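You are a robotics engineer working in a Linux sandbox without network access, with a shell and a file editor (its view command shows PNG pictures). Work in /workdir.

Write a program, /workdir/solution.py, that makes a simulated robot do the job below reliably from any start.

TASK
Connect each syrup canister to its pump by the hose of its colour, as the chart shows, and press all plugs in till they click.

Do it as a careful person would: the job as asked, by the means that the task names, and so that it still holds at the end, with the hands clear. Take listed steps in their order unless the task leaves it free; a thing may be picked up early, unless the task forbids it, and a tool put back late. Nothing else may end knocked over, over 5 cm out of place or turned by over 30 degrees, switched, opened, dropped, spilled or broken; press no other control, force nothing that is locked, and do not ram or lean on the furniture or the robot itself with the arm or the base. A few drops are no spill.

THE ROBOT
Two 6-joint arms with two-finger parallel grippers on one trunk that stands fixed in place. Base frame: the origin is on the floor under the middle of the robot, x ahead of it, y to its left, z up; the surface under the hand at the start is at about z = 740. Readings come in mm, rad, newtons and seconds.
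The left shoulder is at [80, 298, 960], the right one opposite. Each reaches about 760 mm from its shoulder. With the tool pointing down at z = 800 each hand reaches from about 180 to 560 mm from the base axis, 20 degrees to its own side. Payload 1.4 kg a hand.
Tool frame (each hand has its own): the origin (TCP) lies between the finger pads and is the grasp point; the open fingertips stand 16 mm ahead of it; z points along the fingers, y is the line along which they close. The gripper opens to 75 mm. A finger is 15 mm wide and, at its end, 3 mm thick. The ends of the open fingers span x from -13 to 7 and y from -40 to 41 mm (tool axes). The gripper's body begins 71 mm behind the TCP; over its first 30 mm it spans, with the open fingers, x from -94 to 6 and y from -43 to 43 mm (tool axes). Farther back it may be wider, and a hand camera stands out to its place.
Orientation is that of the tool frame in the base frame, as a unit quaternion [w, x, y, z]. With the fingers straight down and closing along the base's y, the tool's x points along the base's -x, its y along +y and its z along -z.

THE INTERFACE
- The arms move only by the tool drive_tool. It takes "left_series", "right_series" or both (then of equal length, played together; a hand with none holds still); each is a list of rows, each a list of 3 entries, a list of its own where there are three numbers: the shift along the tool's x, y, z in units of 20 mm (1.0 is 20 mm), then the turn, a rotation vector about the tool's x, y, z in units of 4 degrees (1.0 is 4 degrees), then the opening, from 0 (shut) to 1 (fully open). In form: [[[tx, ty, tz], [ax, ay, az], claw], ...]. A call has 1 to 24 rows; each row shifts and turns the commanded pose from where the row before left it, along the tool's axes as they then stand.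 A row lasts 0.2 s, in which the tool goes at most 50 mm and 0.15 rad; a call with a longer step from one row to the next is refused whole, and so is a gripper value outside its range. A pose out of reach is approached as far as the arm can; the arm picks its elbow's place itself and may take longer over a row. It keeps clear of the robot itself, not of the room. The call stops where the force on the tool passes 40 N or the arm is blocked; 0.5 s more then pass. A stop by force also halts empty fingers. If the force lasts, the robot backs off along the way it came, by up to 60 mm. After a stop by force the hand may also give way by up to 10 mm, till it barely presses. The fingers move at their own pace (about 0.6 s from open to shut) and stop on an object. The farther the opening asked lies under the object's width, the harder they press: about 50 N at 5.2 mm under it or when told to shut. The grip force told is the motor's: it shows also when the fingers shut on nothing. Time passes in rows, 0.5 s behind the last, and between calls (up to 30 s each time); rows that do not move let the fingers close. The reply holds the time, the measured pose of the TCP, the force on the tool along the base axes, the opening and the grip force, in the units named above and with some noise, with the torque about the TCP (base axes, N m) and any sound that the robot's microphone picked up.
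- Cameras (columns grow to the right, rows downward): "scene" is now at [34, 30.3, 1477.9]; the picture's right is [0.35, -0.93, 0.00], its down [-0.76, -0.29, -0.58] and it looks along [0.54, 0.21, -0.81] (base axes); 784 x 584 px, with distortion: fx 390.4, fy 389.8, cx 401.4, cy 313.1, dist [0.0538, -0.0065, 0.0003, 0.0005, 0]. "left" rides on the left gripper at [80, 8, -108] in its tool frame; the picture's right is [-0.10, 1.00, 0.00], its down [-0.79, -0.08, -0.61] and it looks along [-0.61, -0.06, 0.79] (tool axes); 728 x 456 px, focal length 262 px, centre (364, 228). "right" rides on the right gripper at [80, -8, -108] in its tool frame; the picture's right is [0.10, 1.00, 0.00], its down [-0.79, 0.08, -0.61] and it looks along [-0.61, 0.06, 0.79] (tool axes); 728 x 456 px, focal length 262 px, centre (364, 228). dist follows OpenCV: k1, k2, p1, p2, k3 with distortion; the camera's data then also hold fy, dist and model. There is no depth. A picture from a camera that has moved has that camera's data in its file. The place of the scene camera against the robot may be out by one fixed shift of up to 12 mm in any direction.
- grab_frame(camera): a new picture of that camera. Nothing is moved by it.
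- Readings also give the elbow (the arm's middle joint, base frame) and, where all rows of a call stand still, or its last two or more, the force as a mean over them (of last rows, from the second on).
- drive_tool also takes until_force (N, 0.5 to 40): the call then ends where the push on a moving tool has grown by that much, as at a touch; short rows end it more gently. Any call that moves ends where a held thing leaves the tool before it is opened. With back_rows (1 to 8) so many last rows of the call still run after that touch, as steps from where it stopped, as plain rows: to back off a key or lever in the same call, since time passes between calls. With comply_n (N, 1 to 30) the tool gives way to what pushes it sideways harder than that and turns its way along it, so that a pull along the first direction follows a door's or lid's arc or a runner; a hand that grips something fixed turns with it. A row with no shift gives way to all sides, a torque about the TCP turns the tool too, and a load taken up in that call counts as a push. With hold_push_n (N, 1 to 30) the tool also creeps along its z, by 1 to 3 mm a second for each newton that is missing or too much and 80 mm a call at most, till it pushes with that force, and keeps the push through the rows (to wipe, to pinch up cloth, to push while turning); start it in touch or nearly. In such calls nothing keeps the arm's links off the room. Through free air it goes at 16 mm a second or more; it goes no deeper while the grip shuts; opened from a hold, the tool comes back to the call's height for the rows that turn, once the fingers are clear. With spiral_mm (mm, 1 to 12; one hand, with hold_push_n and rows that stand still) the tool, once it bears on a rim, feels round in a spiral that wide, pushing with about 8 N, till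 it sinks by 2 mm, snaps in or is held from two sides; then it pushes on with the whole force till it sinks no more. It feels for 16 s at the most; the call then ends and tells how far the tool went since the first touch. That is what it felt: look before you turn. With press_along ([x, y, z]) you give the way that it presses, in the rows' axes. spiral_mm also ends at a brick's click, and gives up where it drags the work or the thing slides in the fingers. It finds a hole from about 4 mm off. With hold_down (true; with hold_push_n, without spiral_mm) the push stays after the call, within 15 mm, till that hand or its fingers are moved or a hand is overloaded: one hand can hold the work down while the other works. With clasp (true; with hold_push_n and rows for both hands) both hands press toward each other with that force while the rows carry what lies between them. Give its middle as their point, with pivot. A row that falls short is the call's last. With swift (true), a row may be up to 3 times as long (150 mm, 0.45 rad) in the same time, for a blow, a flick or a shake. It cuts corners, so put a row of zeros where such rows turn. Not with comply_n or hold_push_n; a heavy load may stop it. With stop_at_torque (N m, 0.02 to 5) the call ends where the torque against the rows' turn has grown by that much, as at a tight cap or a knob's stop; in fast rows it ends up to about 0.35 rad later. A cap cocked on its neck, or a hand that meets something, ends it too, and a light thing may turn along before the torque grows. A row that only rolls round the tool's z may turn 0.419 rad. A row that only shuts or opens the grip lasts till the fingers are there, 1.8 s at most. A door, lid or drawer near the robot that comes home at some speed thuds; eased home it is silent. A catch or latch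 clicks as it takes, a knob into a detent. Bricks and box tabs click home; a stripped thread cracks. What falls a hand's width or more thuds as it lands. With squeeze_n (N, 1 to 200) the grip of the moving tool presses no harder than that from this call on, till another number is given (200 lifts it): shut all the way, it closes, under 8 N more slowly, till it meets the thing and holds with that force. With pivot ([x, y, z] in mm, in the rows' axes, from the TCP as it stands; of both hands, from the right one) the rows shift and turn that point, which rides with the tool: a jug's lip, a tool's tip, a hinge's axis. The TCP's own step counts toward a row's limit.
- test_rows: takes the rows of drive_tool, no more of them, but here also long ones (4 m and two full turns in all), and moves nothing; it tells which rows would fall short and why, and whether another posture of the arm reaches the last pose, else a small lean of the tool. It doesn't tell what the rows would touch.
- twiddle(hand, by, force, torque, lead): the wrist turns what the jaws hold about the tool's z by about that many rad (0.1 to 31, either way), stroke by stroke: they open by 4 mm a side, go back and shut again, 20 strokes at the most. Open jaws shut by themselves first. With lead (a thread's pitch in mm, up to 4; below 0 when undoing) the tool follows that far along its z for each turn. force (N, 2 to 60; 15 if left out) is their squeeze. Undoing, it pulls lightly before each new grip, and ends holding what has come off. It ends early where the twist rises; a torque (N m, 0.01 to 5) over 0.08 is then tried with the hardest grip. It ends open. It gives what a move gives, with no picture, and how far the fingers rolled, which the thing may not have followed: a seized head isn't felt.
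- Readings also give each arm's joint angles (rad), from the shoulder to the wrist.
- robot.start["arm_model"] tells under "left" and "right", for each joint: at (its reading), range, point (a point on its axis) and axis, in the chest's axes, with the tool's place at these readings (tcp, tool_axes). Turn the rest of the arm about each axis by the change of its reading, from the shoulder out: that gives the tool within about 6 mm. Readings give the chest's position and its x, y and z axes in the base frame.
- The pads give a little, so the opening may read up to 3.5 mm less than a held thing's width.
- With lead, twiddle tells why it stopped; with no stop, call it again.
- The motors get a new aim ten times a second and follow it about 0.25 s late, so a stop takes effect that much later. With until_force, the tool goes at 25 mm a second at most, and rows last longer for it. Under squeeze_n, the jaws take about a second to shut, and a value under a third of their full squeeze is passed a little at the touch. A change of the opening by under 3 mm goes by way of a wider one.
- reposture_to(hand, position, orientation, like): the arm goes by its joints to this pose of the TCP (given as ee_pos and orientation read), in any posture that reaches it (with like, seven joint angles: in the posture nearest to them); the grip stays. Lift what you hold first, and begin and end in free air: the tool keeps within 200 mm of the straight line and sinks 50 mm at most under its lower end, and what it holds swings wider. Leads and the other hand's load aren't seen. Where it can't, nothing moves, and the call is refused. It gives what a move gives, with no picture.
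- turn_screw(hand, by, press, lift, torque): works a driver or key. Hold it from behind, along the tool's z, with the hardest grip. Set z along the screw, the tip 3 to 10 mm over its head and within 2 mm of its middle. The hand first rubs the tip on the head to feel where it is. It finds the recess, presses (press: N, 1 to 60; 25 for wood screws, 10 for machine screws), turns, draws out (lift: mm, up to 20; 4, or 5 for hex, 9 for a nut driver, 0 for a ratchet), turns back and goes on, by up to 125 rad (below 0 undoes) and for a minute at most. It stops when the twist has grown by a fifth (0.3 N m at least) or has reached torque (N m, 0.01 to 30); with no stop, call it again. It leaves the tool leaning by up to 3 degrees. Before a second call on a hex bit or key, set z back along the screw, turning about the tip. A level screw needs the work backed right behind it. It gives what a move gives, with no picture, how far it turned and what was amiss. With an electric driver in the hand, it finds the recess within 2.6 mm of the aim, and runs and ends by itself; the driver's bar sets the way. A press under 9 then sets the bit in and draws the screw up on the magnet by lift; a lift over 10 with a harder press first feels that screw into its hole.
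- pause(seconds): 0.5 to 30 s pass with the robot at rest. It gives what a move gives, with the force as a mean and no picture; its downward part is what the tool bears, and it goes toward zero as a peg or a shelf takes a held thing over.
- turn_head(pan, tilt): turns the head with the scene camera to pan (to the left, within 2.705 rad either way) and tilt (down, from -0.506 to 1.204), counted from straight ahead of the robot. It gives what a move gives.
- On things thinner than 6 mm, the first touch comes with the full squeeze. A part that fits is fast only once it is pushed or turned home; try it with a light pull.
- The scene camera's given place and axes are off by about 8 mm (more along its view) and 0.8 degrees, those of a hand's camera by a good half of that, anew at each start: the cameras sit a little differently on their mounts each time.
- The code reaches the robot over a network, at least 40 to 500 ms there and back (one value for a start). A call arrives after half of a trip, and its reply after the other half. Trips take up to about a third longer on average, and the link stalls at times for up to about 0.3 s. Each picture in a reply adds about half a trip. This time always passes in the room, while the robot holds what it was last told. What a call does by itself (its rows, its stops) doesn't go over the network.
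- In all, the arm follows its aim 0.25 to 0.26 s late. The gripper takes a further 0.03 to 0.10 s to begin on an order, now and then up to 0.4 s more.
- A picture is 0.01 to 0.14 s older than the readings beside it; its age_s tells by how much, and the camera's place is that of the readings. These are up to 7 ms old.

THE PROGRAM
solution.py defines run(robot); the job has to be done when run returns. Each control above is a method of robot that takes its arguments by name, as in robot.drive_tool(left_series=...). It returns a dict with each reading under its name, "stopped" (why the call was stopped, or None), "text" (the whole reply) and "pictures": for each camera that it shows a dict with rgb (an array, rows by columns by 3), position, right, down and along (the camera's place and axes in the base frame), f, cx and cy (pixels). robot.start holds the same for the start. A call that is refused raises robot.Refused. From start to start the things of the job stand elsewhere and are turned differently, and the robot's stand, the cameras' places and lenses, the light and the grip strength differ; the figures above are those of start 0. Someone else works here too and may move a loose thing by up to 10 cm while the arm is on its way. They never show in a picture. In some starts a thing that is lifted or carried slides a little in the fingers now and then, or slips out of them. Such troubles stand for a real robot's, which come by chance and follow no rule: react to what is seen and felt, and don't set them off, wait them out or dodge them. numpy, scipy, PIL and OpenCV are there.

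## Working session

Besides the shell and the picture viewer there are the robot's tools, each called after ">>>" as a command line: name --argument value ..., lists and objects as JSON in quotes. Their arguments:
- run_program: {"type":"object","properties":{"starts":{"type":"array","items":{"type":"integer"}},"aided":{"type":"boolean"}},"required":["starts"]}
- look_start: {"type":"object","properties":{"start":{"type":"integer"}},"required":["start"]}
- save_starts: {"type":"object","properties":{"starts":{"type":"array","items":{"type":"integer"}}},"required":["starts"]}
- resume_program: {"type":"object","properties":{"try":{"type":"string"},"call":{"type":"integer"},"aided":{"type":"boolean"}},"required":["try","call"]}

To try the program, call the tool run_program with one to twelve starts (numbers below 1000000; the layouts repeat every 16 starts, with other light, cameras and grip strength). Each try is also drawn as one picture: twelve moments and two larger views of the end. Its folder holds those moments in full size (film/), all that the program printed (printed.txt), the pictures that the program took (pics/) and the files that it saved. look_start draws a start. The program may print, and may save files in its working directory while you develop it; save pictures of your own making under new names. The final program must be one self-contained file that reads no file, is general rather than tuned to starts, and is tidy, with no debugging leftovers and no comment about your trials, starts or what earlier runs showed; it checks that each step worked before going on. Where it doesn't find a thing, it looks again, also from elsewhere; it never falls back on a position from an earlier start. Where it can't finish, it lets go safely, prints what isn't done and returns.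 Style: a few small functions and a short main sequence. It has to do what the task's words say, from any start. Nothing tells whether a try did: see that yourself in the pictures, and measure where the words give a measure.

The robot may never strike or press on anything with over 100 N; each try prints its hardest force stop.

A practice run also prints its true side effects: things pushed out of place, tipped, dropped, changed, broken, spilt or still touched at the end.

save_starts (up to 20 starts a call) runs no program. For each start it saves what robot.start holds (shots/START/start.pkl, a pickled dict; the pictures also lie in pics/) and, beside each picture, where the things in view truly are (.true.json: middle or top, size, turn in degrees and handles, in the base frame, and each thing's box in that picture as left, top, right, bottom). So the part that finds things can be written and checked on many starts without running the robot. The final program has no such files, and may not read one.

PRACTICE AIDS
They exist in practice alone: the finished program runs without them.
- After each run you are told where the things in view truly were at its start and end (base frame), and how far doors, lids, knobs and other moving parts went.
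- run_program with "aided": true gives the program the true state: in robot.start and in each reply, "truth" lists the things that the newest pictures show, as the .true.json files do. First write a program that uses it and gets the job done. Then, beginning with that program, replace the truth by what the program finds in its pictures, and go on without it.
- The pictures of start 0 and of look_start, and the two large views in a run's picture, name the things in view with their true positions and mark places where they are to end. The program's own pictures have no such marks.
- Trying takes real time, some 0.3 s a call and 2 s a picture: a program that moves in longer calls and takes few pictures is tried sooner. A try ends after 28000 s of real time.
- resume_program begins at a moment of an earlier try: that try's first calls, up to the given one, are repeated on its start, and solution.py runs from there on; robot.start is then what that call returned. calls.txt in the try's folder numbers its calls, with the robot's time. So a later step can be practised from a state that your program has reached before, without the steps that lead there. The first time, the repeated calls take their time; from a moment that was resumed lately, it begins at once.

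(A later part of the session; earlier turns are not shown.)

```bash
cd /workdir; cp -r dev/s?_*.py /tmp/ ; mkdir -p dev/bak7; cp dev/s?_*.py dev/bak7/; cat dev/s1_geometry.py dev/s4_planning.py
```

```text
"""Connects six syrup canisters to their pumps with the coloured hoses that the chart names.

Lengths are in mm and angles in rad. Poses are 4 x 4 matrices in the base frame.
"""
import functools
import itertools
from collections import Counter, namedtuple

import cv2
import numpy as np
from scipy.optimize import least_squares, linear_sum_assignment
from scipy.spatial.transform import Rotation

SIDES = ("left", "right")
UP = np.array([0.0, 0.0, 1.0])

# The doser, in its own frame: the origin lies on its top amid the pump sockets, x away from the robot.
ROW = 56.0 * (2.5 - np.arange(6))
MARKS = np.array([[x, y, z] for x, z in ((0, 0), (90.8, 63.7), (-50, -33.7)) for y in ROW])
MARK_NORMALS = np.array([UP] * 12 + [[-1, 0, 0]] * 6)
DOSER_HEIGHT = 60.0
NOMINAL_TABLE = 740.0

# A plug, along its axis from its middle.
PLUG_BACK, GRIP_BACK, GRIP_FRONT, PIN_TIP = -21.5, -14.5, 7.5, 20.5
GRIP_RADIUS, PIN_RADIUS, HOSE_RADIUS = 6.2, 2.8, 2.5
PIN_LENGTH = PIN_TIP - GRIP_FRONT

STIFFNESS = np.array([80.0, 80, 80, 10, 10, 10])  # of the joints, in N m per rad


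class Trouble(Exception):
    """A step did not work."""


# ---------------------------------------------------------------- geometry

def unit(v):
    return np.asarray(v, float) / np.linalg.norm(v)


def turn(vector):
    return cv2.Rodrigues(np.asarray(vector, float))[0]


def turn_vector(R):
    return Rotation.from_matrix(R).as_rotvec()


def heading(angle):
    return np.array([np.cos(angle), np.sin(angle), 0.0])


def pose(R, p):
    T = np.eye(4)
    T[:3, :3], T[:3, 3] = R, p
    return T


def pose_from_axes(axes, p):
    return pose(Rotation.from_matrix(np.column_stack(axes)).as_matrix(), p)


def frame(z, x, p):
    """The pose at p with its z axis along z and its x axis as near to x as can be."""
    z = unit(z)
    x = unit(x - z * np.dot(x, z))
    return pose(np.column_stack([x, np.cross(z, x), z]), p)


def shifted(T, by):
    return pose(T[:3, :3], T[:3, 3] + by)


def invert(T):
    return pose(T[:3, :3].T, -T[:3, :3].T @ T[:3, 3])


def apply(T, points):
    return np.asarray(points, float) @ T[:3, :3].T + T[:3, 3]


def gap(A, B):
    """The distance and the angle between two poses."""
    cosine = (np.trace(A[:3, :3].T @ B[:3, :3]) - 1) / 2
    return np.linalg.norm(A[:3, 3] - B[:3, 3]), np.arccos(np.clip(cosine, -1, 1))


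class Linkage:
    """The kinematics of one arm."""

    def __init__(self, start, side):
        model, joints = start["arm_model"][side], [0, 1, 3, 4, 5, 6]
        chest = np.array(start["chest position"])
        self.q0 = np.array(model["at"])[joints]
        self.low, self.high = np.array(model["range"])[joints].T
        self.points = np.array(model["point"])[joints] + chest
        self.axes = np.array([unit(a) for a in np.array(model["axis"])[joints]])
        self.tool0 = pose_from_axes(model["tool_axes"], model["tcp"] + chest)
        T, P, A = self.chain(np.array([0, 0, 1, 1, 1, 0]) * np.pi / 2)
        self.sign = A[0, 2].round()
        self.base = np.array([P[0, 0], P[0, 1], P[1, 2]])
        self.shoulder, self.upper = P[1, 0] - P[0, 0], P[2, 2] - P[1, 2]
        self.fore, self.link = (P[3] - P[2])[[0, 2]], P[3, 2] - P[4, 2]
        self.wrist = apply(invert(T), [P[5, 0], P[5, 1], P[4, 2]])

    def chain(self, q):
        """The tool's pose, a point on each joint's axis, and these axes."""
        R, p, points, axes = np.eye(3), np.zeros(3), [], []
        for point, axis, angle in zip(self.points, self.axes, q - self.q0):
            points.append(R @ point + p)
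            axes.append(R @ axis)
            R = R @ turn(axis * angle)
            p = points[-1] - R @ point
        return pose(R, p) @ self.tool0, np.array(points), np.array(axes)

    def tool(self, q):
        return self.chain(q)[0]

    def jacobian(self, q, point):
        """How a point in the tool's frame moves with each joint."""
        T, P, A = self.chain(q)
        return np.cross(A, apply(T, point) - P).T

    def solve(self, T):
        """The joint angles of a tool pose, elbow up, or None if it is too far."""
        W = apply(T, self.wrist) - self.base
        azimuth = np.arctan2(W[1], W[0])
        R = turn(-azimuth * UP) @ T[:3, :3]
        lean, pitch = np.arcsin(np.clip(R[1, 2], -1, 1)), np.arctan2(-R[0, 2], -R[2, 2])
        x = (turn([0, pitch, 0]) @ turn([lean, 0, 0])).T @ R[:, 0]
        out = np.hypot(W[0], W[1]) - self.shoulder + self.link * np.sin(pitch)
        rise, fore = W[2] + self.link * np.cos(pitch), np.hypot(*self.fore)
        cosine = (out ** 2 + rise ** 2 - self.upper ** 2 - fore ** 2) / (2 * self.upper * fore)
        if abs(cosine) > 1:
            return None
        bend = np.arccos(cosine)
        q2 = np.arctan2(out, rise) - np.arctan2(fore * np.sin(bend), self.upper + fore * np.cos(bend))
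        q3 = bend + np.arctan2(self.fore[1], self.fore[0])
        return np.array([self.sign * azimuth, q2, q3, pitch + np.pi - q2 - q3,
                         np.pi / 2 - self.sign * lean, -self.sign * np.arctan2(-x[1], -x[0])])

    def key(self, q):
        """A posture as the TCP's place, the sum of the three pitch joints and the last two angles."""
        return np.r_[self.tool(q)[:3, 3], q[1:4].sum(), q[4:]]

    def key_for(self, T):
        """The key that comes nearest to a tool pose, even if that is out of reach."""
        wrist = apply(T, self.wrist)
        q = self.solve(shifted(T, self.base + 300 * unit((wrist - self.base) * [1, 1, 0]) - wrist))
        return np.r_[T[:3, 3], q[1:4].sum(), np.clip(q[4:], self.low[4:] + 0.15, self.high[4:] - 0.15)]

    def reach(self, q, key):
        """The posture of a key, sought from q on, or None. The wrist pitches only as far as it can, and a place that
        is too far is drawn in."""
        q, point = np.r_[q[:4], key[4:]], key[:3]
        for _ in range(20):
            pitch = key[3] - q[1] - q[2]
            q[3] = np.clip(pitch, self.low[3] + 0.05, self.high[3] - 0.05)
            T, P, A = self.chain(q)
            if q[2] < 0.62:
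                point = point - 10 * unit((point - self.base) * [1, 1, 0])
            elif np.linalg.norm(point - T[:3, 3]) < 1:
                return q
            J = np.cross(A, T[:3, 3] - P).T
            step = np.linalg.lstsq(J[:, :3] - np.outer(J[:, 3], [0, 1, 1]) * (q[3] == pitch), point - T[:3, 3], rcond=None)[0]
            q[:3] += step / max(1, abs(step).max() / 0.3)
            q[2] = max(q[2], 0.6)
        return None

    def margin(self, q):
        """How far the joints stay from their limits and from a straight elbow."""
        return -1.0 if q is None else min((q - self.low).min(), (self.high - q).min(), q[2] - 0.5)

    def give(self, q, held, force):
        """How far the soft joints yield when a held plug presses along its pin. Beyond 9 N it also pushes ahead, which
        relieves the wrist."""
        push = (self.tool(q) @ held)[:3, :3] @ [max(0, force - 9), 0, force]
        return self.jacobian(q, apply(held, PIN_TIP * UP)).T @ push / 1000 / STIFFNESS

    def weight(self, q):
        """A rough figure for the torque of the arm's weight on each joint, in N m."""
        T, P, A = self.chain(q)
        wrist = apply(T, self.wrist)
        centres = np.array([(P[1] + P[2]) / 2, (P[2] + P[3]) / 2, (P[3] + wrist) / 2, wrist, apply(T, [-38, 0, -90])])
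        carried = np.triu(np.ones((6, 6)))[:, 1:] * [1.2, 0.9, 0.45, 0.4, 0.8]
        moment = carried @ centres - carried.sum(1)[:, None] * P
        return (np.cross(moment, -0.00981 * UP) * A).sum(1)
from s3_vision import *

# ---------------------------------------------------------------- planning

# The robot's own plate and the feet of its arms, as boxes in the base frame.
ROBOT = np.array([[[-250, -445, 790], [169, 445, 848]],
                  [[0, 248, 848], [122, 352, 1005]], [[0, -352, 848], [122, -248, 1005]]])
FINGER = np.array([[4, 2, 14, 2], [-7, 2, 14, 2], [0, 6, -14, 6], [-33, 6, -17, 6], [-46, 8, -32, 8], [-3, 10, -42, 9],
                   [-31, 10, -45, 9], [-59, 10, -48, 9], [-72, 11, -63, 10], [-6, 12, -66, 12], [-85, 12, -79, 12]], float)
HAND = np.array([[-8, 30, -85, 14], [-8, -30, -85, 14], [-80, 30, -85, 14], [-80, -30, -85, 14],
                 [-44, 0, -115, 42], [-44, 0, -166, 40], [40, 0, -104, 15], [80, 0, -108, 22]], float)
FINGER_CORNERS = np.array([[6, 0, 16], [-9, 0, 16]])
HELD_OPENING, FULL_DEPTH, HOVER = 12.0, 5.7, 45.0

# Angles between the fingers and the pin, each with what speaks against it. A hose that has been handled stays bent,
# and fingers that slant over it would press on its hump and rock the plug back.
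INSERTING_ANGLES = [(np.radians(a), c) for a, c in ((55, 0), (60, 0.5), (50, 0.5), (65, 2), (44, 1.5))]
STEEP_ANGLES = [(np.radians(a), c) for a, c in ((75, 0), (70, 1), (65, 3), (60, 4.5), (55, 5))]
MOVING_ANGLES = [(np.radians(a), c) for a, c in ((90, 0), (75, 0), (105, 0), (60, 0.3), (120, 0.5),
                                                  (-90, 0), (-75, 0), (-105, 0), (-60, 0.5), (-120, 0.5))]
TWISTS = sorted(((skew / 18) ** 2 + abs(roll) / 80, np.radians(skew), np.radians(roll))
                for skew in (0, 10, -10, 20, -20, 30, -30) for roll in (0, 13, -13, 25, -25, 50, -50, 80, -80, 115, -115, 150, -150))

# The directions, from the doser's x axis, in which a hose may run from its first socket to its loose end.
COURSES = np.radians(np.arange(-175, 181, 5))

Hold = namedtuple("Hold", "cost place held q opening")
Plan = namedtuple("Plan", "cost side plug angle grasp goal seats")
NO_HOLD, NO_PLAN = Hold(np.inf, *[None] * 4), Plan(np.inf, *[None] * 6)


def cheapest(options, default=None):
    return min((o for o in options if o and o[0] < np.inf), key=lambda o: o[0], default=default)


def plug_in_hand(angle, depth=FULL_DEPTH):
    """A held plug's frame in the tool's: z runs along the pin, and x across it to the fingertips, depth beyond."""
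    pin = np.array([np.sin(angle), 0, np.cos(angle)])
    deep = np.sign(angle) * np.array([-pin[2], 0, pin[0]])
    return frame(pin, deep, pin * ((FINGER_CORNERS @ pin).max() - 3.2) + deep * ((FINGER_CORNERS @ deep).max() - depth))


def box_gaps(points, boxes):
    """How far each point is from the nearest box; negative inside."""
    beyond = np.maximum(boxes[:, 0] - points[:, None], points[:, None] - boxes[:, 1])
    return (np.linalg.norm(np.maximum(beyond, 0), axis=2) + np.minimum(beyond.max(2), 0)).min(1)


class Room:
    """What stands and lies round the arms."""

    def __init__(self, calibration):
        self.calibration, self.linkage = calibration, calibration.linkage
        self.outline, self.chart, self.bars = None, CANISTERS, None
        self.hoses, self.seated, self.loose_ends = {}, {}, {}
        self.unsure, self.snagged, self.bent = set(), set(), set()
        self.shunned, self.corrections = {side: [] for side in SIDES}, {colour: [] for colour in HUES}

    def map_out(self, scene):
        """Notes the table's edges and the chart's place; gives the chart's rows."""
        doser = self.calibration.doser
        self.outline, rows = find_table(scene, doser), chart_rows(scene, doser)
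        self.chart, self.bars = chart_box(rows, doser, (-250, -250), (170, 72), 10), chart_box(rows, doser, (-73, -165), (73, 13), 10)
        return rows

    def sort_colours(self, shot):
        sort_colours(shot, self.calibration.doser, self.outline, self.bars)
        return shot

    def socket(self, number):
        return apply(self.calibration.doser, MARKS[number])

    def sockets_of(self, colour):
        return [number for number, own in self.seated.items() if own == colour]

    def arches(self):
        """Points along the hoses that rise from sockets, to their other socket or to their loose end."""
        points = [[0, 0, -1e4]]
        for colour in HUES:
            ends = [self.socket(number) + 30 * UP for number in self.sockets_of(colour)]
            ends += [self.loose_ends[colour]] if len(ends) == 1 and colour in self.loose_ends else []
            for t in np.linspace(0, np.pi, 12) if len(ends) == 2 else []:
                rise = max(135 - 0.35 * np.linalg.norm(ends[0] - ends[1]), 40)
                points.append((ends[0] + ends[1]) / 2 + (ends[0] - ends[1]) / 2 * np.cos(t) + UP * rise * np.sin(t))
        return np.array(points)

    def thickets(self, carried=None):
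        """Boxes in the doser's frame that hold whatever may rise from the sockets, but for the hose that is carried."""
        boxes = [HOUSING]
        for colour in set(self.seated.values()) - {carried}:
            ends = MARKS[self.sockets_of(colour)]
            low, high = ends.min(0), ends.max(0)
            if high[2] > 0:
                boxes.append([[-20, low[1] - 70, -1e3], [160, high[1] + 70, 155]])
            elif colour in self.loose_ends:
                line = np.linspace(low, apply(invert(self.calibration.doser), self.loose_ends[colour]), 10)[:7]
                boxes += [[[x - 30, y - 30, -1e3], [x + 30, y + 30, z + 85]] for x, y, z in line]
            else:
                boxes.append([[-150, low[1] - 200, -1e3], [50, low[1] + 200, 85]])
        return np.array(boxes)

    def tangle(self, side, q, thickets):
        """How deep the arm gets among the hoses in a posture."""
        centres, radii, _ = self.balls(side, q, 40)
        return max(0, 15 - (box_gaps(apply(invert(self.calibration.doser), centres), thickets) - radii).min())

    def balls(self, side, q, opening):
        """Balls that fill the fingers, the hand and the forearm; the first four are the fingertips."""
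        T, P, _ = self.linkage[side].chain(q)
        finger = FINGER + [0, opening / 2, 0, 0]
        hand = np.vstack([np.stack([finger, finger * [1, -1, 1, 1]], 1).reshape(-1, 4), HAND])
        wrist = apply(T, self.linkage[side].wrist)
        motor = wrist + 1.65 * (P[4] - wrist)
        rest = [motor, motor + 0.55 * (P[3] - wrist), P[3], (P[3] + P[2]) / 2]
        return np.vstack([apply(T, hand[:, :3]), *rest]), np.r_[hand[:, 3], 42, 42, 42, 38], P

    def leeway(self, side, q, opening, give=0.0):
        """How far the aim that brings about a posture is from one that the robot refuses, for it goes by its readings."""
        aim = q - self.calibration.joint_error(side, q) + give
        centres, radii, _ = self.balls(side, aim, opening)
        gaps = box_gaps(centres, ROBOT) - radii + np.where(np.arange(len(radii)) < 2 * len(FINGER), -3, 3)
        return gaps.min() if self.linkage[side].margin(aim) > 0 else -np.inf

    def strain(self, side, q, opening, wish=15.0, arches=None):
        """0 for a posture with room to spare, more for a tight one, and infinite for one that cannot be."""
        margin = self.linkage[side].margin(q)
        if margin < 0.04:
            return np.inf
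        centres, radii, P = self.balls(side, q, opening)
        plugs = [MARKS[number] + [[-7, -7, 0], [7, 7, 32]] for number in self.seated]
        own = box_gaps(centres, ROBOT)
        gaps = np.minimum(own, box_gaps(apply(invert(self.calibration.doser), centres),
< truncated lines 321-411 >
... held, q, opening)


def hover_tool(hold_):
    return shifted(hold_.place @ invert(hold_.held), HOVER * upward(hold_.place))


def lying(plug, skew=0.0, roll=0.0):
    """The frame in which to grip a plug from above. Skew fingers squeeze it forward, so they take it farther ahead."""
    pin = turn(skew * UP) @ plug.pin
    return frame(pin, -UP, plug.centre + 6 * (pin - plug.pin) + 5 * abs(skew) * pin) @ pose(turn(roll * UP), np.zeros(3))


def plan_grasp(room, side, plug, angle, twists=TWISTS):
    """The best way to take a plug. A hand that leans aside reaches less deep, for one finger meets the table first.
    Over a plug that stands, it opens wide to pass the hose."""
    on_top = box_gaps(apply(invert(room.calibration.doser), [plug.centre - 20 * UP]), HOUSING[None])[0] < 0
    best, height = NO_HOLD, max(plug.centre[2] - room.calibration.table - on_top * (DOSER_HEIGHT + 2.5), 4 if on_top else 6.5)
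    for cost, skew, roll in twists:
        if cost >= best.cost:
            break
        place = lying(plug, skew, roll)
        depth = min(FULL_DEPTH, (height - 9 * abs(place[2, 1])) / max(-place[2, 0], 0.1))
        if depth > 2.8 and place[2, 0] < 0.35:
            for opening, more in [(40, 0), (22, 0.8)] if plug.pin[2] < -0.4 else [(22, 0)]:
                best = cheapest([best, hold(room, side, plug_in_hand(angle, depth), place, opening + 22 * abs(skew),
                                            cost + more + 0.4 * (FULL_DEPTH - depth) * (1 + FULL_DEPTH - depth))], best)
    return best


def plan_seats(room, side, socket, angle):
    """For each bearing of the hand that allows it, how to hold a plug in a socket and to press it."""
    arches, ahead, held, seats = room.arches(), room.calibration.doser[:3, 0], plug_in_hand(angle), {}
    for bearing in np.radians(np.arange(-100, 101, 10)):
        place = frame(-UP, turn(bearing * UP) @ ahead, room.socket(socket) + GRIP_FRONT * UP)
        seat = hold(room, side, held, place, 26, bearing ** 2 / 2, arches)
        if seat.cost < np.inf and all(room.leeway(side, seat.q, HELD_OPENING, room.linkage[side].give(seat.q, held, force)) > 6
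                                      for force in (10, 22)):
            seats[bearing] = seat
    return seats


class Planner:
    """Plans how a plug of a colour gets into the first of its open sockets: straight away, or by way of a stage,
    which is a better place on the table. The anchor is the socket in which the hose's other end sits."""

    def __init__(self, room, colour, sockets):
        self.room, self.colour, self.doser = room, colour, room.calibration.doser
        self.socket, self.last = sockets[0], sockets[-1]
        self.anchor = next(map(room.socket, room.sockets_of(colour)), None)
        self.onward = Planner(room, colour, sockets[1:]) if sockets[1:] else None
        self.seats = functools.cache(lambda side, angle: plan_seats(room, side, self.socket, angle))

    def seat(self, side, angle, bend=0):
        """The best seat. A hand that is turned against a hose's bend would fling its loose end toward the canisters."""
        return cheapest((seat._replace(cost=seat.cost + 3 * max(0, -bend * bearing - 0.15) ** 2)
                         for bearing, seat in self.seats(side, angle).items()), NO_HOLD)

    def direct(self, plug, sides, only=None):
        best, humped = NO_PLAN, self.colour in self.room.bent and plug.pin[2] > -0.4
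        bend = self.room.bend(plug, self.colour) if self.onward else 0
        for side, (angle, cost) in itertools.product(sides, STEEP_ANGLES if humped else INSERTING_ANGLES):
            seat = self.seat(side, angle, bend) if only in (None, angle) else NO_HOLD
            if cost + seat.cost < best.cost:
                grasp = plan_grasp(self.room, side, plug, angle)
                plan = Plan(cost + seat.cost + grasp.cost, side, plug, angle, grasp, seat._replace(held=grasp.held), True)
                best = cheapest([best, plan], best)
        return best

    def ease(self, plug, twists):
        """A quick figure for the cost of taking a plug from a place to the socket."""
        best = np.inf
        for (angle, cost), side in itertools.product(INSERTING_ANGLES[::3], SIDES):
            cost += self.seat(side, angle).cost
            if cost < best:
                best = min(best, cost + plan_grasp(self.room, side, plug, angle, twists).cost)
        return best

    def sprung(self, course, distance=262, dip=0.8):
        """The loose plug of a hose that is in its first socket: the hose's spring takes it out till it stands on its pin."""
        root = self.room.socket(self.socket) if self.anchor is None else self.anchor
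        yaw, height = turn_vector(self.doser[:3, :3])[2] + course, self.room.calibration.table + resting_height(dip)
        return Plug(root * [1, 1, 0] + distance * heading(yaw) + height * UP, pin_direction(yaw, dip), 1)

    def second_ends(self):
        """For each course, the cost of taking the second plug from there."""
        costs = np.where(abs(COURSES) < np.pi / 2, 8.0, 12.0)
        for k in np.nonzero(abs(abs(COURSES) - 2) < 0.45)[0]:
            plug = self.sprung(COURSES[k])
            costs[k] = min(min((self.onward or self).ease(plug, TWISTS[:11]), 7) + self.room.peril(plug.centre), 12)
        return costs

    def prospect(self, course, spread):
        """The cost of the second plug if its hose comes to take about this course."""
        return np.average(self.second_ends, weights=np.exp((np.cos(COURSES - course) - 1) * 2 / spread ** 2))

    def free_stages(self):
        """Places before the doser with some room to spare, also for the hose behind the plug."""
        for x, y, yaw in itertools.product((-110, -135, -160), np.arange(-330, 331, 30), np.radians(np.arange(90, 271, 22.5))):
            centre = np.array([x, y, 6.5 - DOSER_HEIGHT])
            hose = centre - np.outer([90, 180, 270], heading(yaw))
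            cost = 2 * (box_gaps(hose, np.array([HOUSING, CANISTERS])).min() < 30)
            cost += max(0, 2 - room_on_table(self.room.outline, apply(self.doser, hose[-1])) / 70) ** 2
            if cost < 4:
                plug = Plug(apply(self.doser, centre), self.doser[:3, :3] @ heading(yaw), 1)
                yield cost + self.ease(plug._replace(centre=plug.centre + 14 * self.doser[:3, 0]), TWISTS[:1]), plug

    def tethered_stages(self):
        """Places round the anchor at which the hose's spring leaves the plug be."""
        for course, (dip, cost) in itertools.product(COURSES[self.second_ends < 7], ((0.8, 0), (0.4, 0.5), (0, 1))):
            yield cost + self.prospect(course, 0.12), self.sprung(course, 240, dip)

    def stages(self):
        """Places from which a plug is easily taken, best first."""
        stages = self.free_stages() if self.anchor is None else self.tethered_stages()
        return sorted(((cost + self.room.clutter(plug, self.colour) / 2, plug) for cost, plug in stages if cost < np.inf), key=lambda s: s[0])

    def staging(self, side, plug, angle, grasp, cost=0.0, best=NO_PLAN):
        """The plan that lays a plug down at a stage, if it is better than the best so far."""
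        for ease, stage in self.stages:
            if cost + grasp.cost + ease >= best.cost:
                break
            distance = np.linalg.norm(stage.centre - plug.centre)
            if distance > 20 or stage.pin @ plug.pin < 0.9:
                goal = hold(self.room, side, grasp.held, lying(stage), 26, 0 if self.anchor is None else distance / 150)
                best = cheapest([best, Plan(cost + grasp.cost + ease + goal.cost, side, plug, angle, grasp, goal, False)], best)
        return best

    def best(self, plug, sides=SIDES):
        best = self.direct(plug, sides)
        for side, (angle, cost) in itertools.product(sides, MOVING_ANGLES + INSERTING_ANGLES[2::2]):
            if 5.5 + cost < best.cost:
                best = self.staging(side, plug, angle, plan_grasp(self.room, side, plug, angle), 5 + cost, best)
        return best

    def revised(self, plan, plug):
        """The plan for a plug that is now known better; it keeps its angle if that still does."""
        same = self.direct(plug, [plan.side], plan.angle) if plan.seats else NO_PLAN
        return same if same.cost < plan.cost + 0.5 else self.best(plug, [plan.side])

    def pulling(self, socket, course, seats):
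        """The plan that takes a plug out of a socket, and lays it down or seats it again. It is then turned so that
        its hose, which keeps its bend, swings from its course to a better one."""
        best, plug = NO_PLAN, Plug(self.room.socket(socket) + GRIP_FRONT * UP, -UP, 1)
        for side, (angle, cost) in itertools.product(SIDES, INSERTING_ANGLES):
            grasps = plan_seats(self.room, side, socket, angle)
            if not seats:
                best = self.staging(side, plug, angle, cheapest(grasps.values(), NO_HOLD), cost, best)
                continue
            for (before, grasp), (after, goal) in itertools.product(grasps.items(), self.seats(side, angle).items()):
                more = abs(after - before) + (self.prospect(course + after - before, 0.2) if self.onward else 0)
                best = cheapest([best, Plan(cost + grasp.cost + goal.cost + more, side, plug, angle, grasp, goal, True)], best)
        return best

    def landings(self, bend, bearing=0.0):
        """Where the loose end may be laid down before the first plug is seated, each with its cost: on the side to which
        the hose curves. The end then strays, the more so the farther the hand's bearing turns the hose toward it."""
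        for x, y in ((-100, 210), (-115, 190), (-130, 170), (-145, 150), (-160, 130), (-175, 110)):
            course = np.arctan2(y + 50, x + 35) - 0.15 + 0.3 * max(0, bend * bearing)
            yield self.prospect(bend * course, 0.2), self.room.socket(self.socket) + self.doser[:3, :3] @ [x, bend * y, -45], -bend * self.doser[:3, 1]

    def outlook(self, plug):
        """The cost of the second end, if this plug is the first."""
        return cheapest(self.landings(self.room.bend(plug, self.colour)))[0] if self.onward else 0

    def trails(self, plan, a, b, bend):
        """Ways that lift a loose hose clear of the table and lay it out behind the held plug."""
        linkage, table, place = self.room.linkage[plan.side], self.room.calibration.table, plan.goal.place
        start, end = linkage.key(a), linkage.key(b)
        x, y, _ = apply(invert(self.doser), start[:3])
        front, pin = apply(self.doser, [min(x, -150), y, 0]), (linkage.tool(a) @ plan.grasp.held)[:3, 2]
        bearing = np.arctan2(*(place[:3, 0] @ self.doser[:3, :3])[1::-1])
        landings = self.landings(bend, bearing) if plan.seats else [(c, apply(place, -s * UP), place[:3, 2]) for c, s in ((0, 230), (2, 160))]
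        for (cost, spot, way), height, share in itertools.product(landings, (280, 240, 200), (1, 0.6)):
            keys = [linkage.key_for(frame(direction, -UP, np.r_[point[:2], table + height]) @ invert(plan.grasp.held))
                    for direction, point in ((pin + 0.8 * way, front), (share * way + (1 - share) * pin, spot + 100 * way))]
            over = linkage.reach(b, keys[1])
            if over is not None:
                short = np.linalg.norm(linkage.key(over)[:3] - keys[1][:3])
                astray = 1 - unit((linkage.tool(over) @ plan.grasp.held)[:3, 2] * [1, 1, 0]) @ way
                over_hand = max(0, -unit(spot - place[:3, 3]) @ place[:3, 0] - 0.7)
                halfway = (keys[1] + end) / 2
                if plan.seats:
                    halfway[:2] += 0.2 * (keys[1] - end)[:2]
                halfway[2] = max(halfway[2] - 30, end[2] + 30)
                yield cost + (280 - height) / 20 + 3 * astray + short / 15 + 8 * over_hand, keys + [halfway]

    def swings(self, plan, a, b):
        """Ways that do not stretch a hose whose other end is connected."""
        start, end = (self.room.linkage[plan.side].key(q) for q in (a, b))
        for pull, height in itertools.product((0.15, 0.35, 0.5), (215, 235) if plan.seats else (80, 130, 180)):
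            keys = np.array([start, end])
            keys[0, :2] += pull * (self.anchor - start[:3])[:2]
            keys[:, 2] = np.maximum(keys[:, 2], min(start[2] + 20, self.room.calibration.table + 215))
            keys[:, 2] = np.maximum(keys[:, 2], self.room.calibration.table + height)
            yield max(0, distances(keys[:, :3], self.anchor[None] + 30 * UP).max() - 215) / 10, keys

    def hoists(self, plan, a, b):
        """Ways that lift a plug from its socket till its hose hangs free, and turn it there."""
        for height in (340, 280, 220, 160):
            keys = np.array([self.room.linkage[plan.side].key(q) for q in (a, b)])
            keys[:, 2] = np.maximum(keys[:, 2], self.room.calibration.table + height)
            yield (340 - height) / 30, keys

    def unhook(self, side, a):
        """A way that draws a hose up from between the canisters, where it may be caught, and brings it forward."""
        linkage, over = self.room.linkage[side], self.room.socket(self.last)
        start, front = linkage.key(a), over - 240 * self.doser[:3, 0]
        for height, bearing in itertools.product(self.room.calibration.table + np.array([430, 390, 350]), (0, -0.6, 0.6)):
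            tool = frame(turn(bearing * UP) @ (over - linkage.base) * [1, 1, 0] - 200 * UP, -UP, np.r_[over[:2], height])
            keys = [start + [0, 0, 150, 0, 0, 0], linkage.key_for(tool), linkage.key_for(pose(tool[:3, :3], np.r_[front[:2], height]))]
            end = linkage.reach(a, keys[-1])
            if end is not None and self.room.rated(side, self.room.sweep(side, a, keys[:-1], end), HELD_OPENING):
                return self.room.sweep(side, a, keys[:-1], end)
        return [a]

    def carry(self, plan, a, bend):
        """The way of the held plug from the posture a to the hover over its goal."""
        b = self.room.linkage[plan.side].solve(hover_tool(plan.goal))
        best, above = (np.inf, None, None), self.room.linkage[plan.side].key(b) + [0, 0, 45, 0, 0, 0]
        if self.anchor is not None:
            ways = list(self.swings(plan, a, b))
        else:
            ways = list(self.hoists(plan, a, b) if plan.seats and not bend else self.trails(plan, a, b, bend))
        for cost, keys in sorted(ways + [(cost + 1.5, [*keys, above]) for cost, keys in ways], key=lambda o: o[0]):
            if 2 * cost + 5 < best[0]:
                rated = self.room.rated(plan.side, self.room.sweep(plan.side, a, keys, b), HELD_OPENING, 2 * cost, self.colour)
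                best = cheapest([best, rated and (*rated, keys)], best)
        log('landing', bend, best[1] and (best[2][min(1, len(best[2]) - 2 + (self.anchor is None))][:3] - plan.goal.place[:3, 3]).round(), round(best[0], 1))  #dev
        return best[1] if best[1] or plan.seats else self.room.route(plan.side, a, b, HELD_OPENING)
```

```bash
cd /workdir; sed -n 122,230p dev/s4_planning.py
```

```text
        return gaps.min() if self.linkage[side].margin(aim) > 0 else -np.inf

    def strain(self, side, q, opening, wish=15.0, arches=None):
        """0 for a posture with room to spare, more for a tight one, and infinite for one that cannot be."""
        margin = self.linkage[side].margin(q)
        if margin < 0.04:
            return np.inf
        centres, radii, P = self.balls(side, q, opening)
        plugs = [MARKS[number] + [[-7, -7, 0], [7, 7, 32]] for number in self.seated]
        own = box_gaps(centres, ROBOT)
        gaps = np.minimum(own, box_gaps(apply(invert(self.calibration.doser), centres),
                                        np.array([HOUSING, CANISTERS, RACK, self.chart] + plugs)))
        gaps[:-2] = np.minimum(gaps[:-2], distances(centres[:-2], np.linspace(P[1], P[2], 6)).min(1) - 42)
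        gaps, heights = gaps - radii, centres[:, 2] - radii - self.calibration.table
        leeway = self.leeway(side, q, opening) if margin < 0.12 or (own - radii).min() < 45 else np.inf
        if gaps[4:].min() < 2 or gaps.min() < -1 or heights.min() < -3.5 or leeway < 2:
            return np.inf
        cost = 2 * max(0, 1 - margin / 0.3) ** 2 + (np.maximum(0, 1 - np.minimum(gaps, heights)[4:] / wish) ** 2).sum()
        cost += 5 * max(0, 1 - leeway / 13) + 3 * sum(abs(q - other).max() < 0.2 for other in self.shunned[side])
        if arches is not None:
            cost += 0.3 * np.clip(1 - (distances(centres, arches).min(1) - radii) / 30, 0, 2).sum()
        return cost

    def hides(self, point, eye):
        """Whether the doser or the robot is in the line of sight to a point."""
        line = np.linspace(eye, point, 30)
        return (box_gaps(line, ROBOT).min() < 12
                or box_gaps(apply(invert(self.calibration.doser), line), np.array([HOUSING, CANISTERS])).min() < 6)

    def clutter(self, plug, colour):
        """How much other hoses and the table's edge speak against gripping a plug where it lies."""
        others = np.vstack([np.full((1, 3), 1e4)] + [p for c, p in self.hoses.items() if c != colour])
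        along, _, aside = apply(invert(frame(np.cross(plug.pin, UP), plug.pin, plug.centre)), others).T
        nearest = np.hypot(np.maximum(abs(along + 8) - 16, 0), aside).min()
        return 8 * np.clip(1.5 - nearest / 16, 0, 1) + max(0, 2 - room_on_table(self.outline, plug.centre) / 25) ** 2

    def bend(self, plug, colour):
        """Whether a hose that lies free curves to the left (1) or to the right (-1) as seen from before its plug."""
        points = apply(invert(lying(plug)), self.hoses[colour])
        return -1 if points[np.linalg.norm(points, axis=1) < 130, 1].sum() > 0 else 1

    def course(self, socket):
        """The direction, from the doser's x axis, in which the hose of a seated plug runs to its far end."""
        points = apply(invert(self.calibration.doser), self.hoses[self.seated[socket]])[:, :2] - MARKS[socket, :2]
        x, y = np.median(sorted([[0, 1], *points[np.linalg.norm(points, axis=1) < 300]], key=np.linalg.norm)[-60:], axis=0)
        return np.arctan2(y, x)

    def peril(self, point):
        """How much speaks against a hose's end at a point: the table's edge, and the robot's plate that hides it."""
        return max(0, 3 - room_on_table(self.outline, point) / 20) ** 2 + max(0, ROBOT[0, 1, 0] + 45 - point[0]) / 8

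    def sweep(self, side, a, keys, b):
        """Postures that lead from a through the keys to b, with the TCP going straight from each to the next."""
        linkage, path = self.linkage[side], [a]
        keys = [linkage.key(a), *keys, linkage.key(b)]
        for u, v in zip(keys, keys[1:]):
            for key in np.linspace(u, v, int(max(np.linalg.norm((v - u)[:3]) / 35, abs(v - u)[3:].max() / 0.25)) + 2)[1:]:
                path.append(linkage.reach(path[-1], key))
                if path[-1] is None:
                    return None
        return path + [b]

    def rated(self, side, path, opening, cost=0.0, carried=None):
        """A path with its cost."""
        if path is None:
            return None
        thickets = self.thickets(carried)
        for q in path[1:-1]:
            cost += 0.15 + self.strain(side, q, opening, 45) / 3 + self.tangle(side, q, thickets) / (30 if carried else 8)
            if cost == np.inf:
                return None
        return cost, path

    def route(self, side, a, b, opening):
        """A free way for the empty hand: direct, or up, round the arm's foot and down."""
        linkage = self.linkage[side]
        keys = np.linspace(linkage.key(a), linkage.key(b), 5)
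        x, y = (keys[[0, -1], :2] - linkage.base[:2]).T
        bearings, radii = np.linspace(*np.arctan2(y, x), 5), np.linspace(*np.hypot(x, y), 5)
        paths = [list(np.linspace(a, b, int(abs(a - b).max() / 0.08) + 2))]
        for height, limits in itertools.product((130, 200, 270, 330), ((0, 1e3), (340, 480))):
            out = np.r_[radii[0], np.clip(radii[1:-1], *limits), radii[-1]]
            round_ = linkage.base[:2] + (out * [np.cos(bearings), np.sin(bearings)]).T
            paths.append(self.sweep(side, a, np.c_[round_, np.maximum(keys[:, 2], self.calibration.table + height), keys[:, 3:]], b))
        best = cheapest(self.rated(side, path, opening) for path in paths)


def upward(tool):
    """The steepest way up that keeps a plug midway between the fingers."""
    return unit(UP - tool[:3, 1] * tool[2, 1])


def hold(room, side, held, place, opening, cost=0.0, arches=None):
    """How the hand would hold a plug at a place; it must also be able to come down to it."""
    tool, linkage = place @ invert(held), room.linkage[side]
    q = linkage.solve(tool)
    cost += room.strain(side, q, opening, arches=arches)
    for height, wider in ((HOVER, 12), (30, 6), (15, 0)):
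        if cost < np.inf:
            cost += room.strain(side, linkage.solve(shifted(tool, height * upward(tool))), opening + wider) / 5
    return Hold(cost, place, held, q, opening)


def hover_tool(hold_):
    return shifted(hold_.place @ invert(hold_.held), HOVER * upward(hold_.place))


def lying(plug, skew=0.0, roll=0.0):
```

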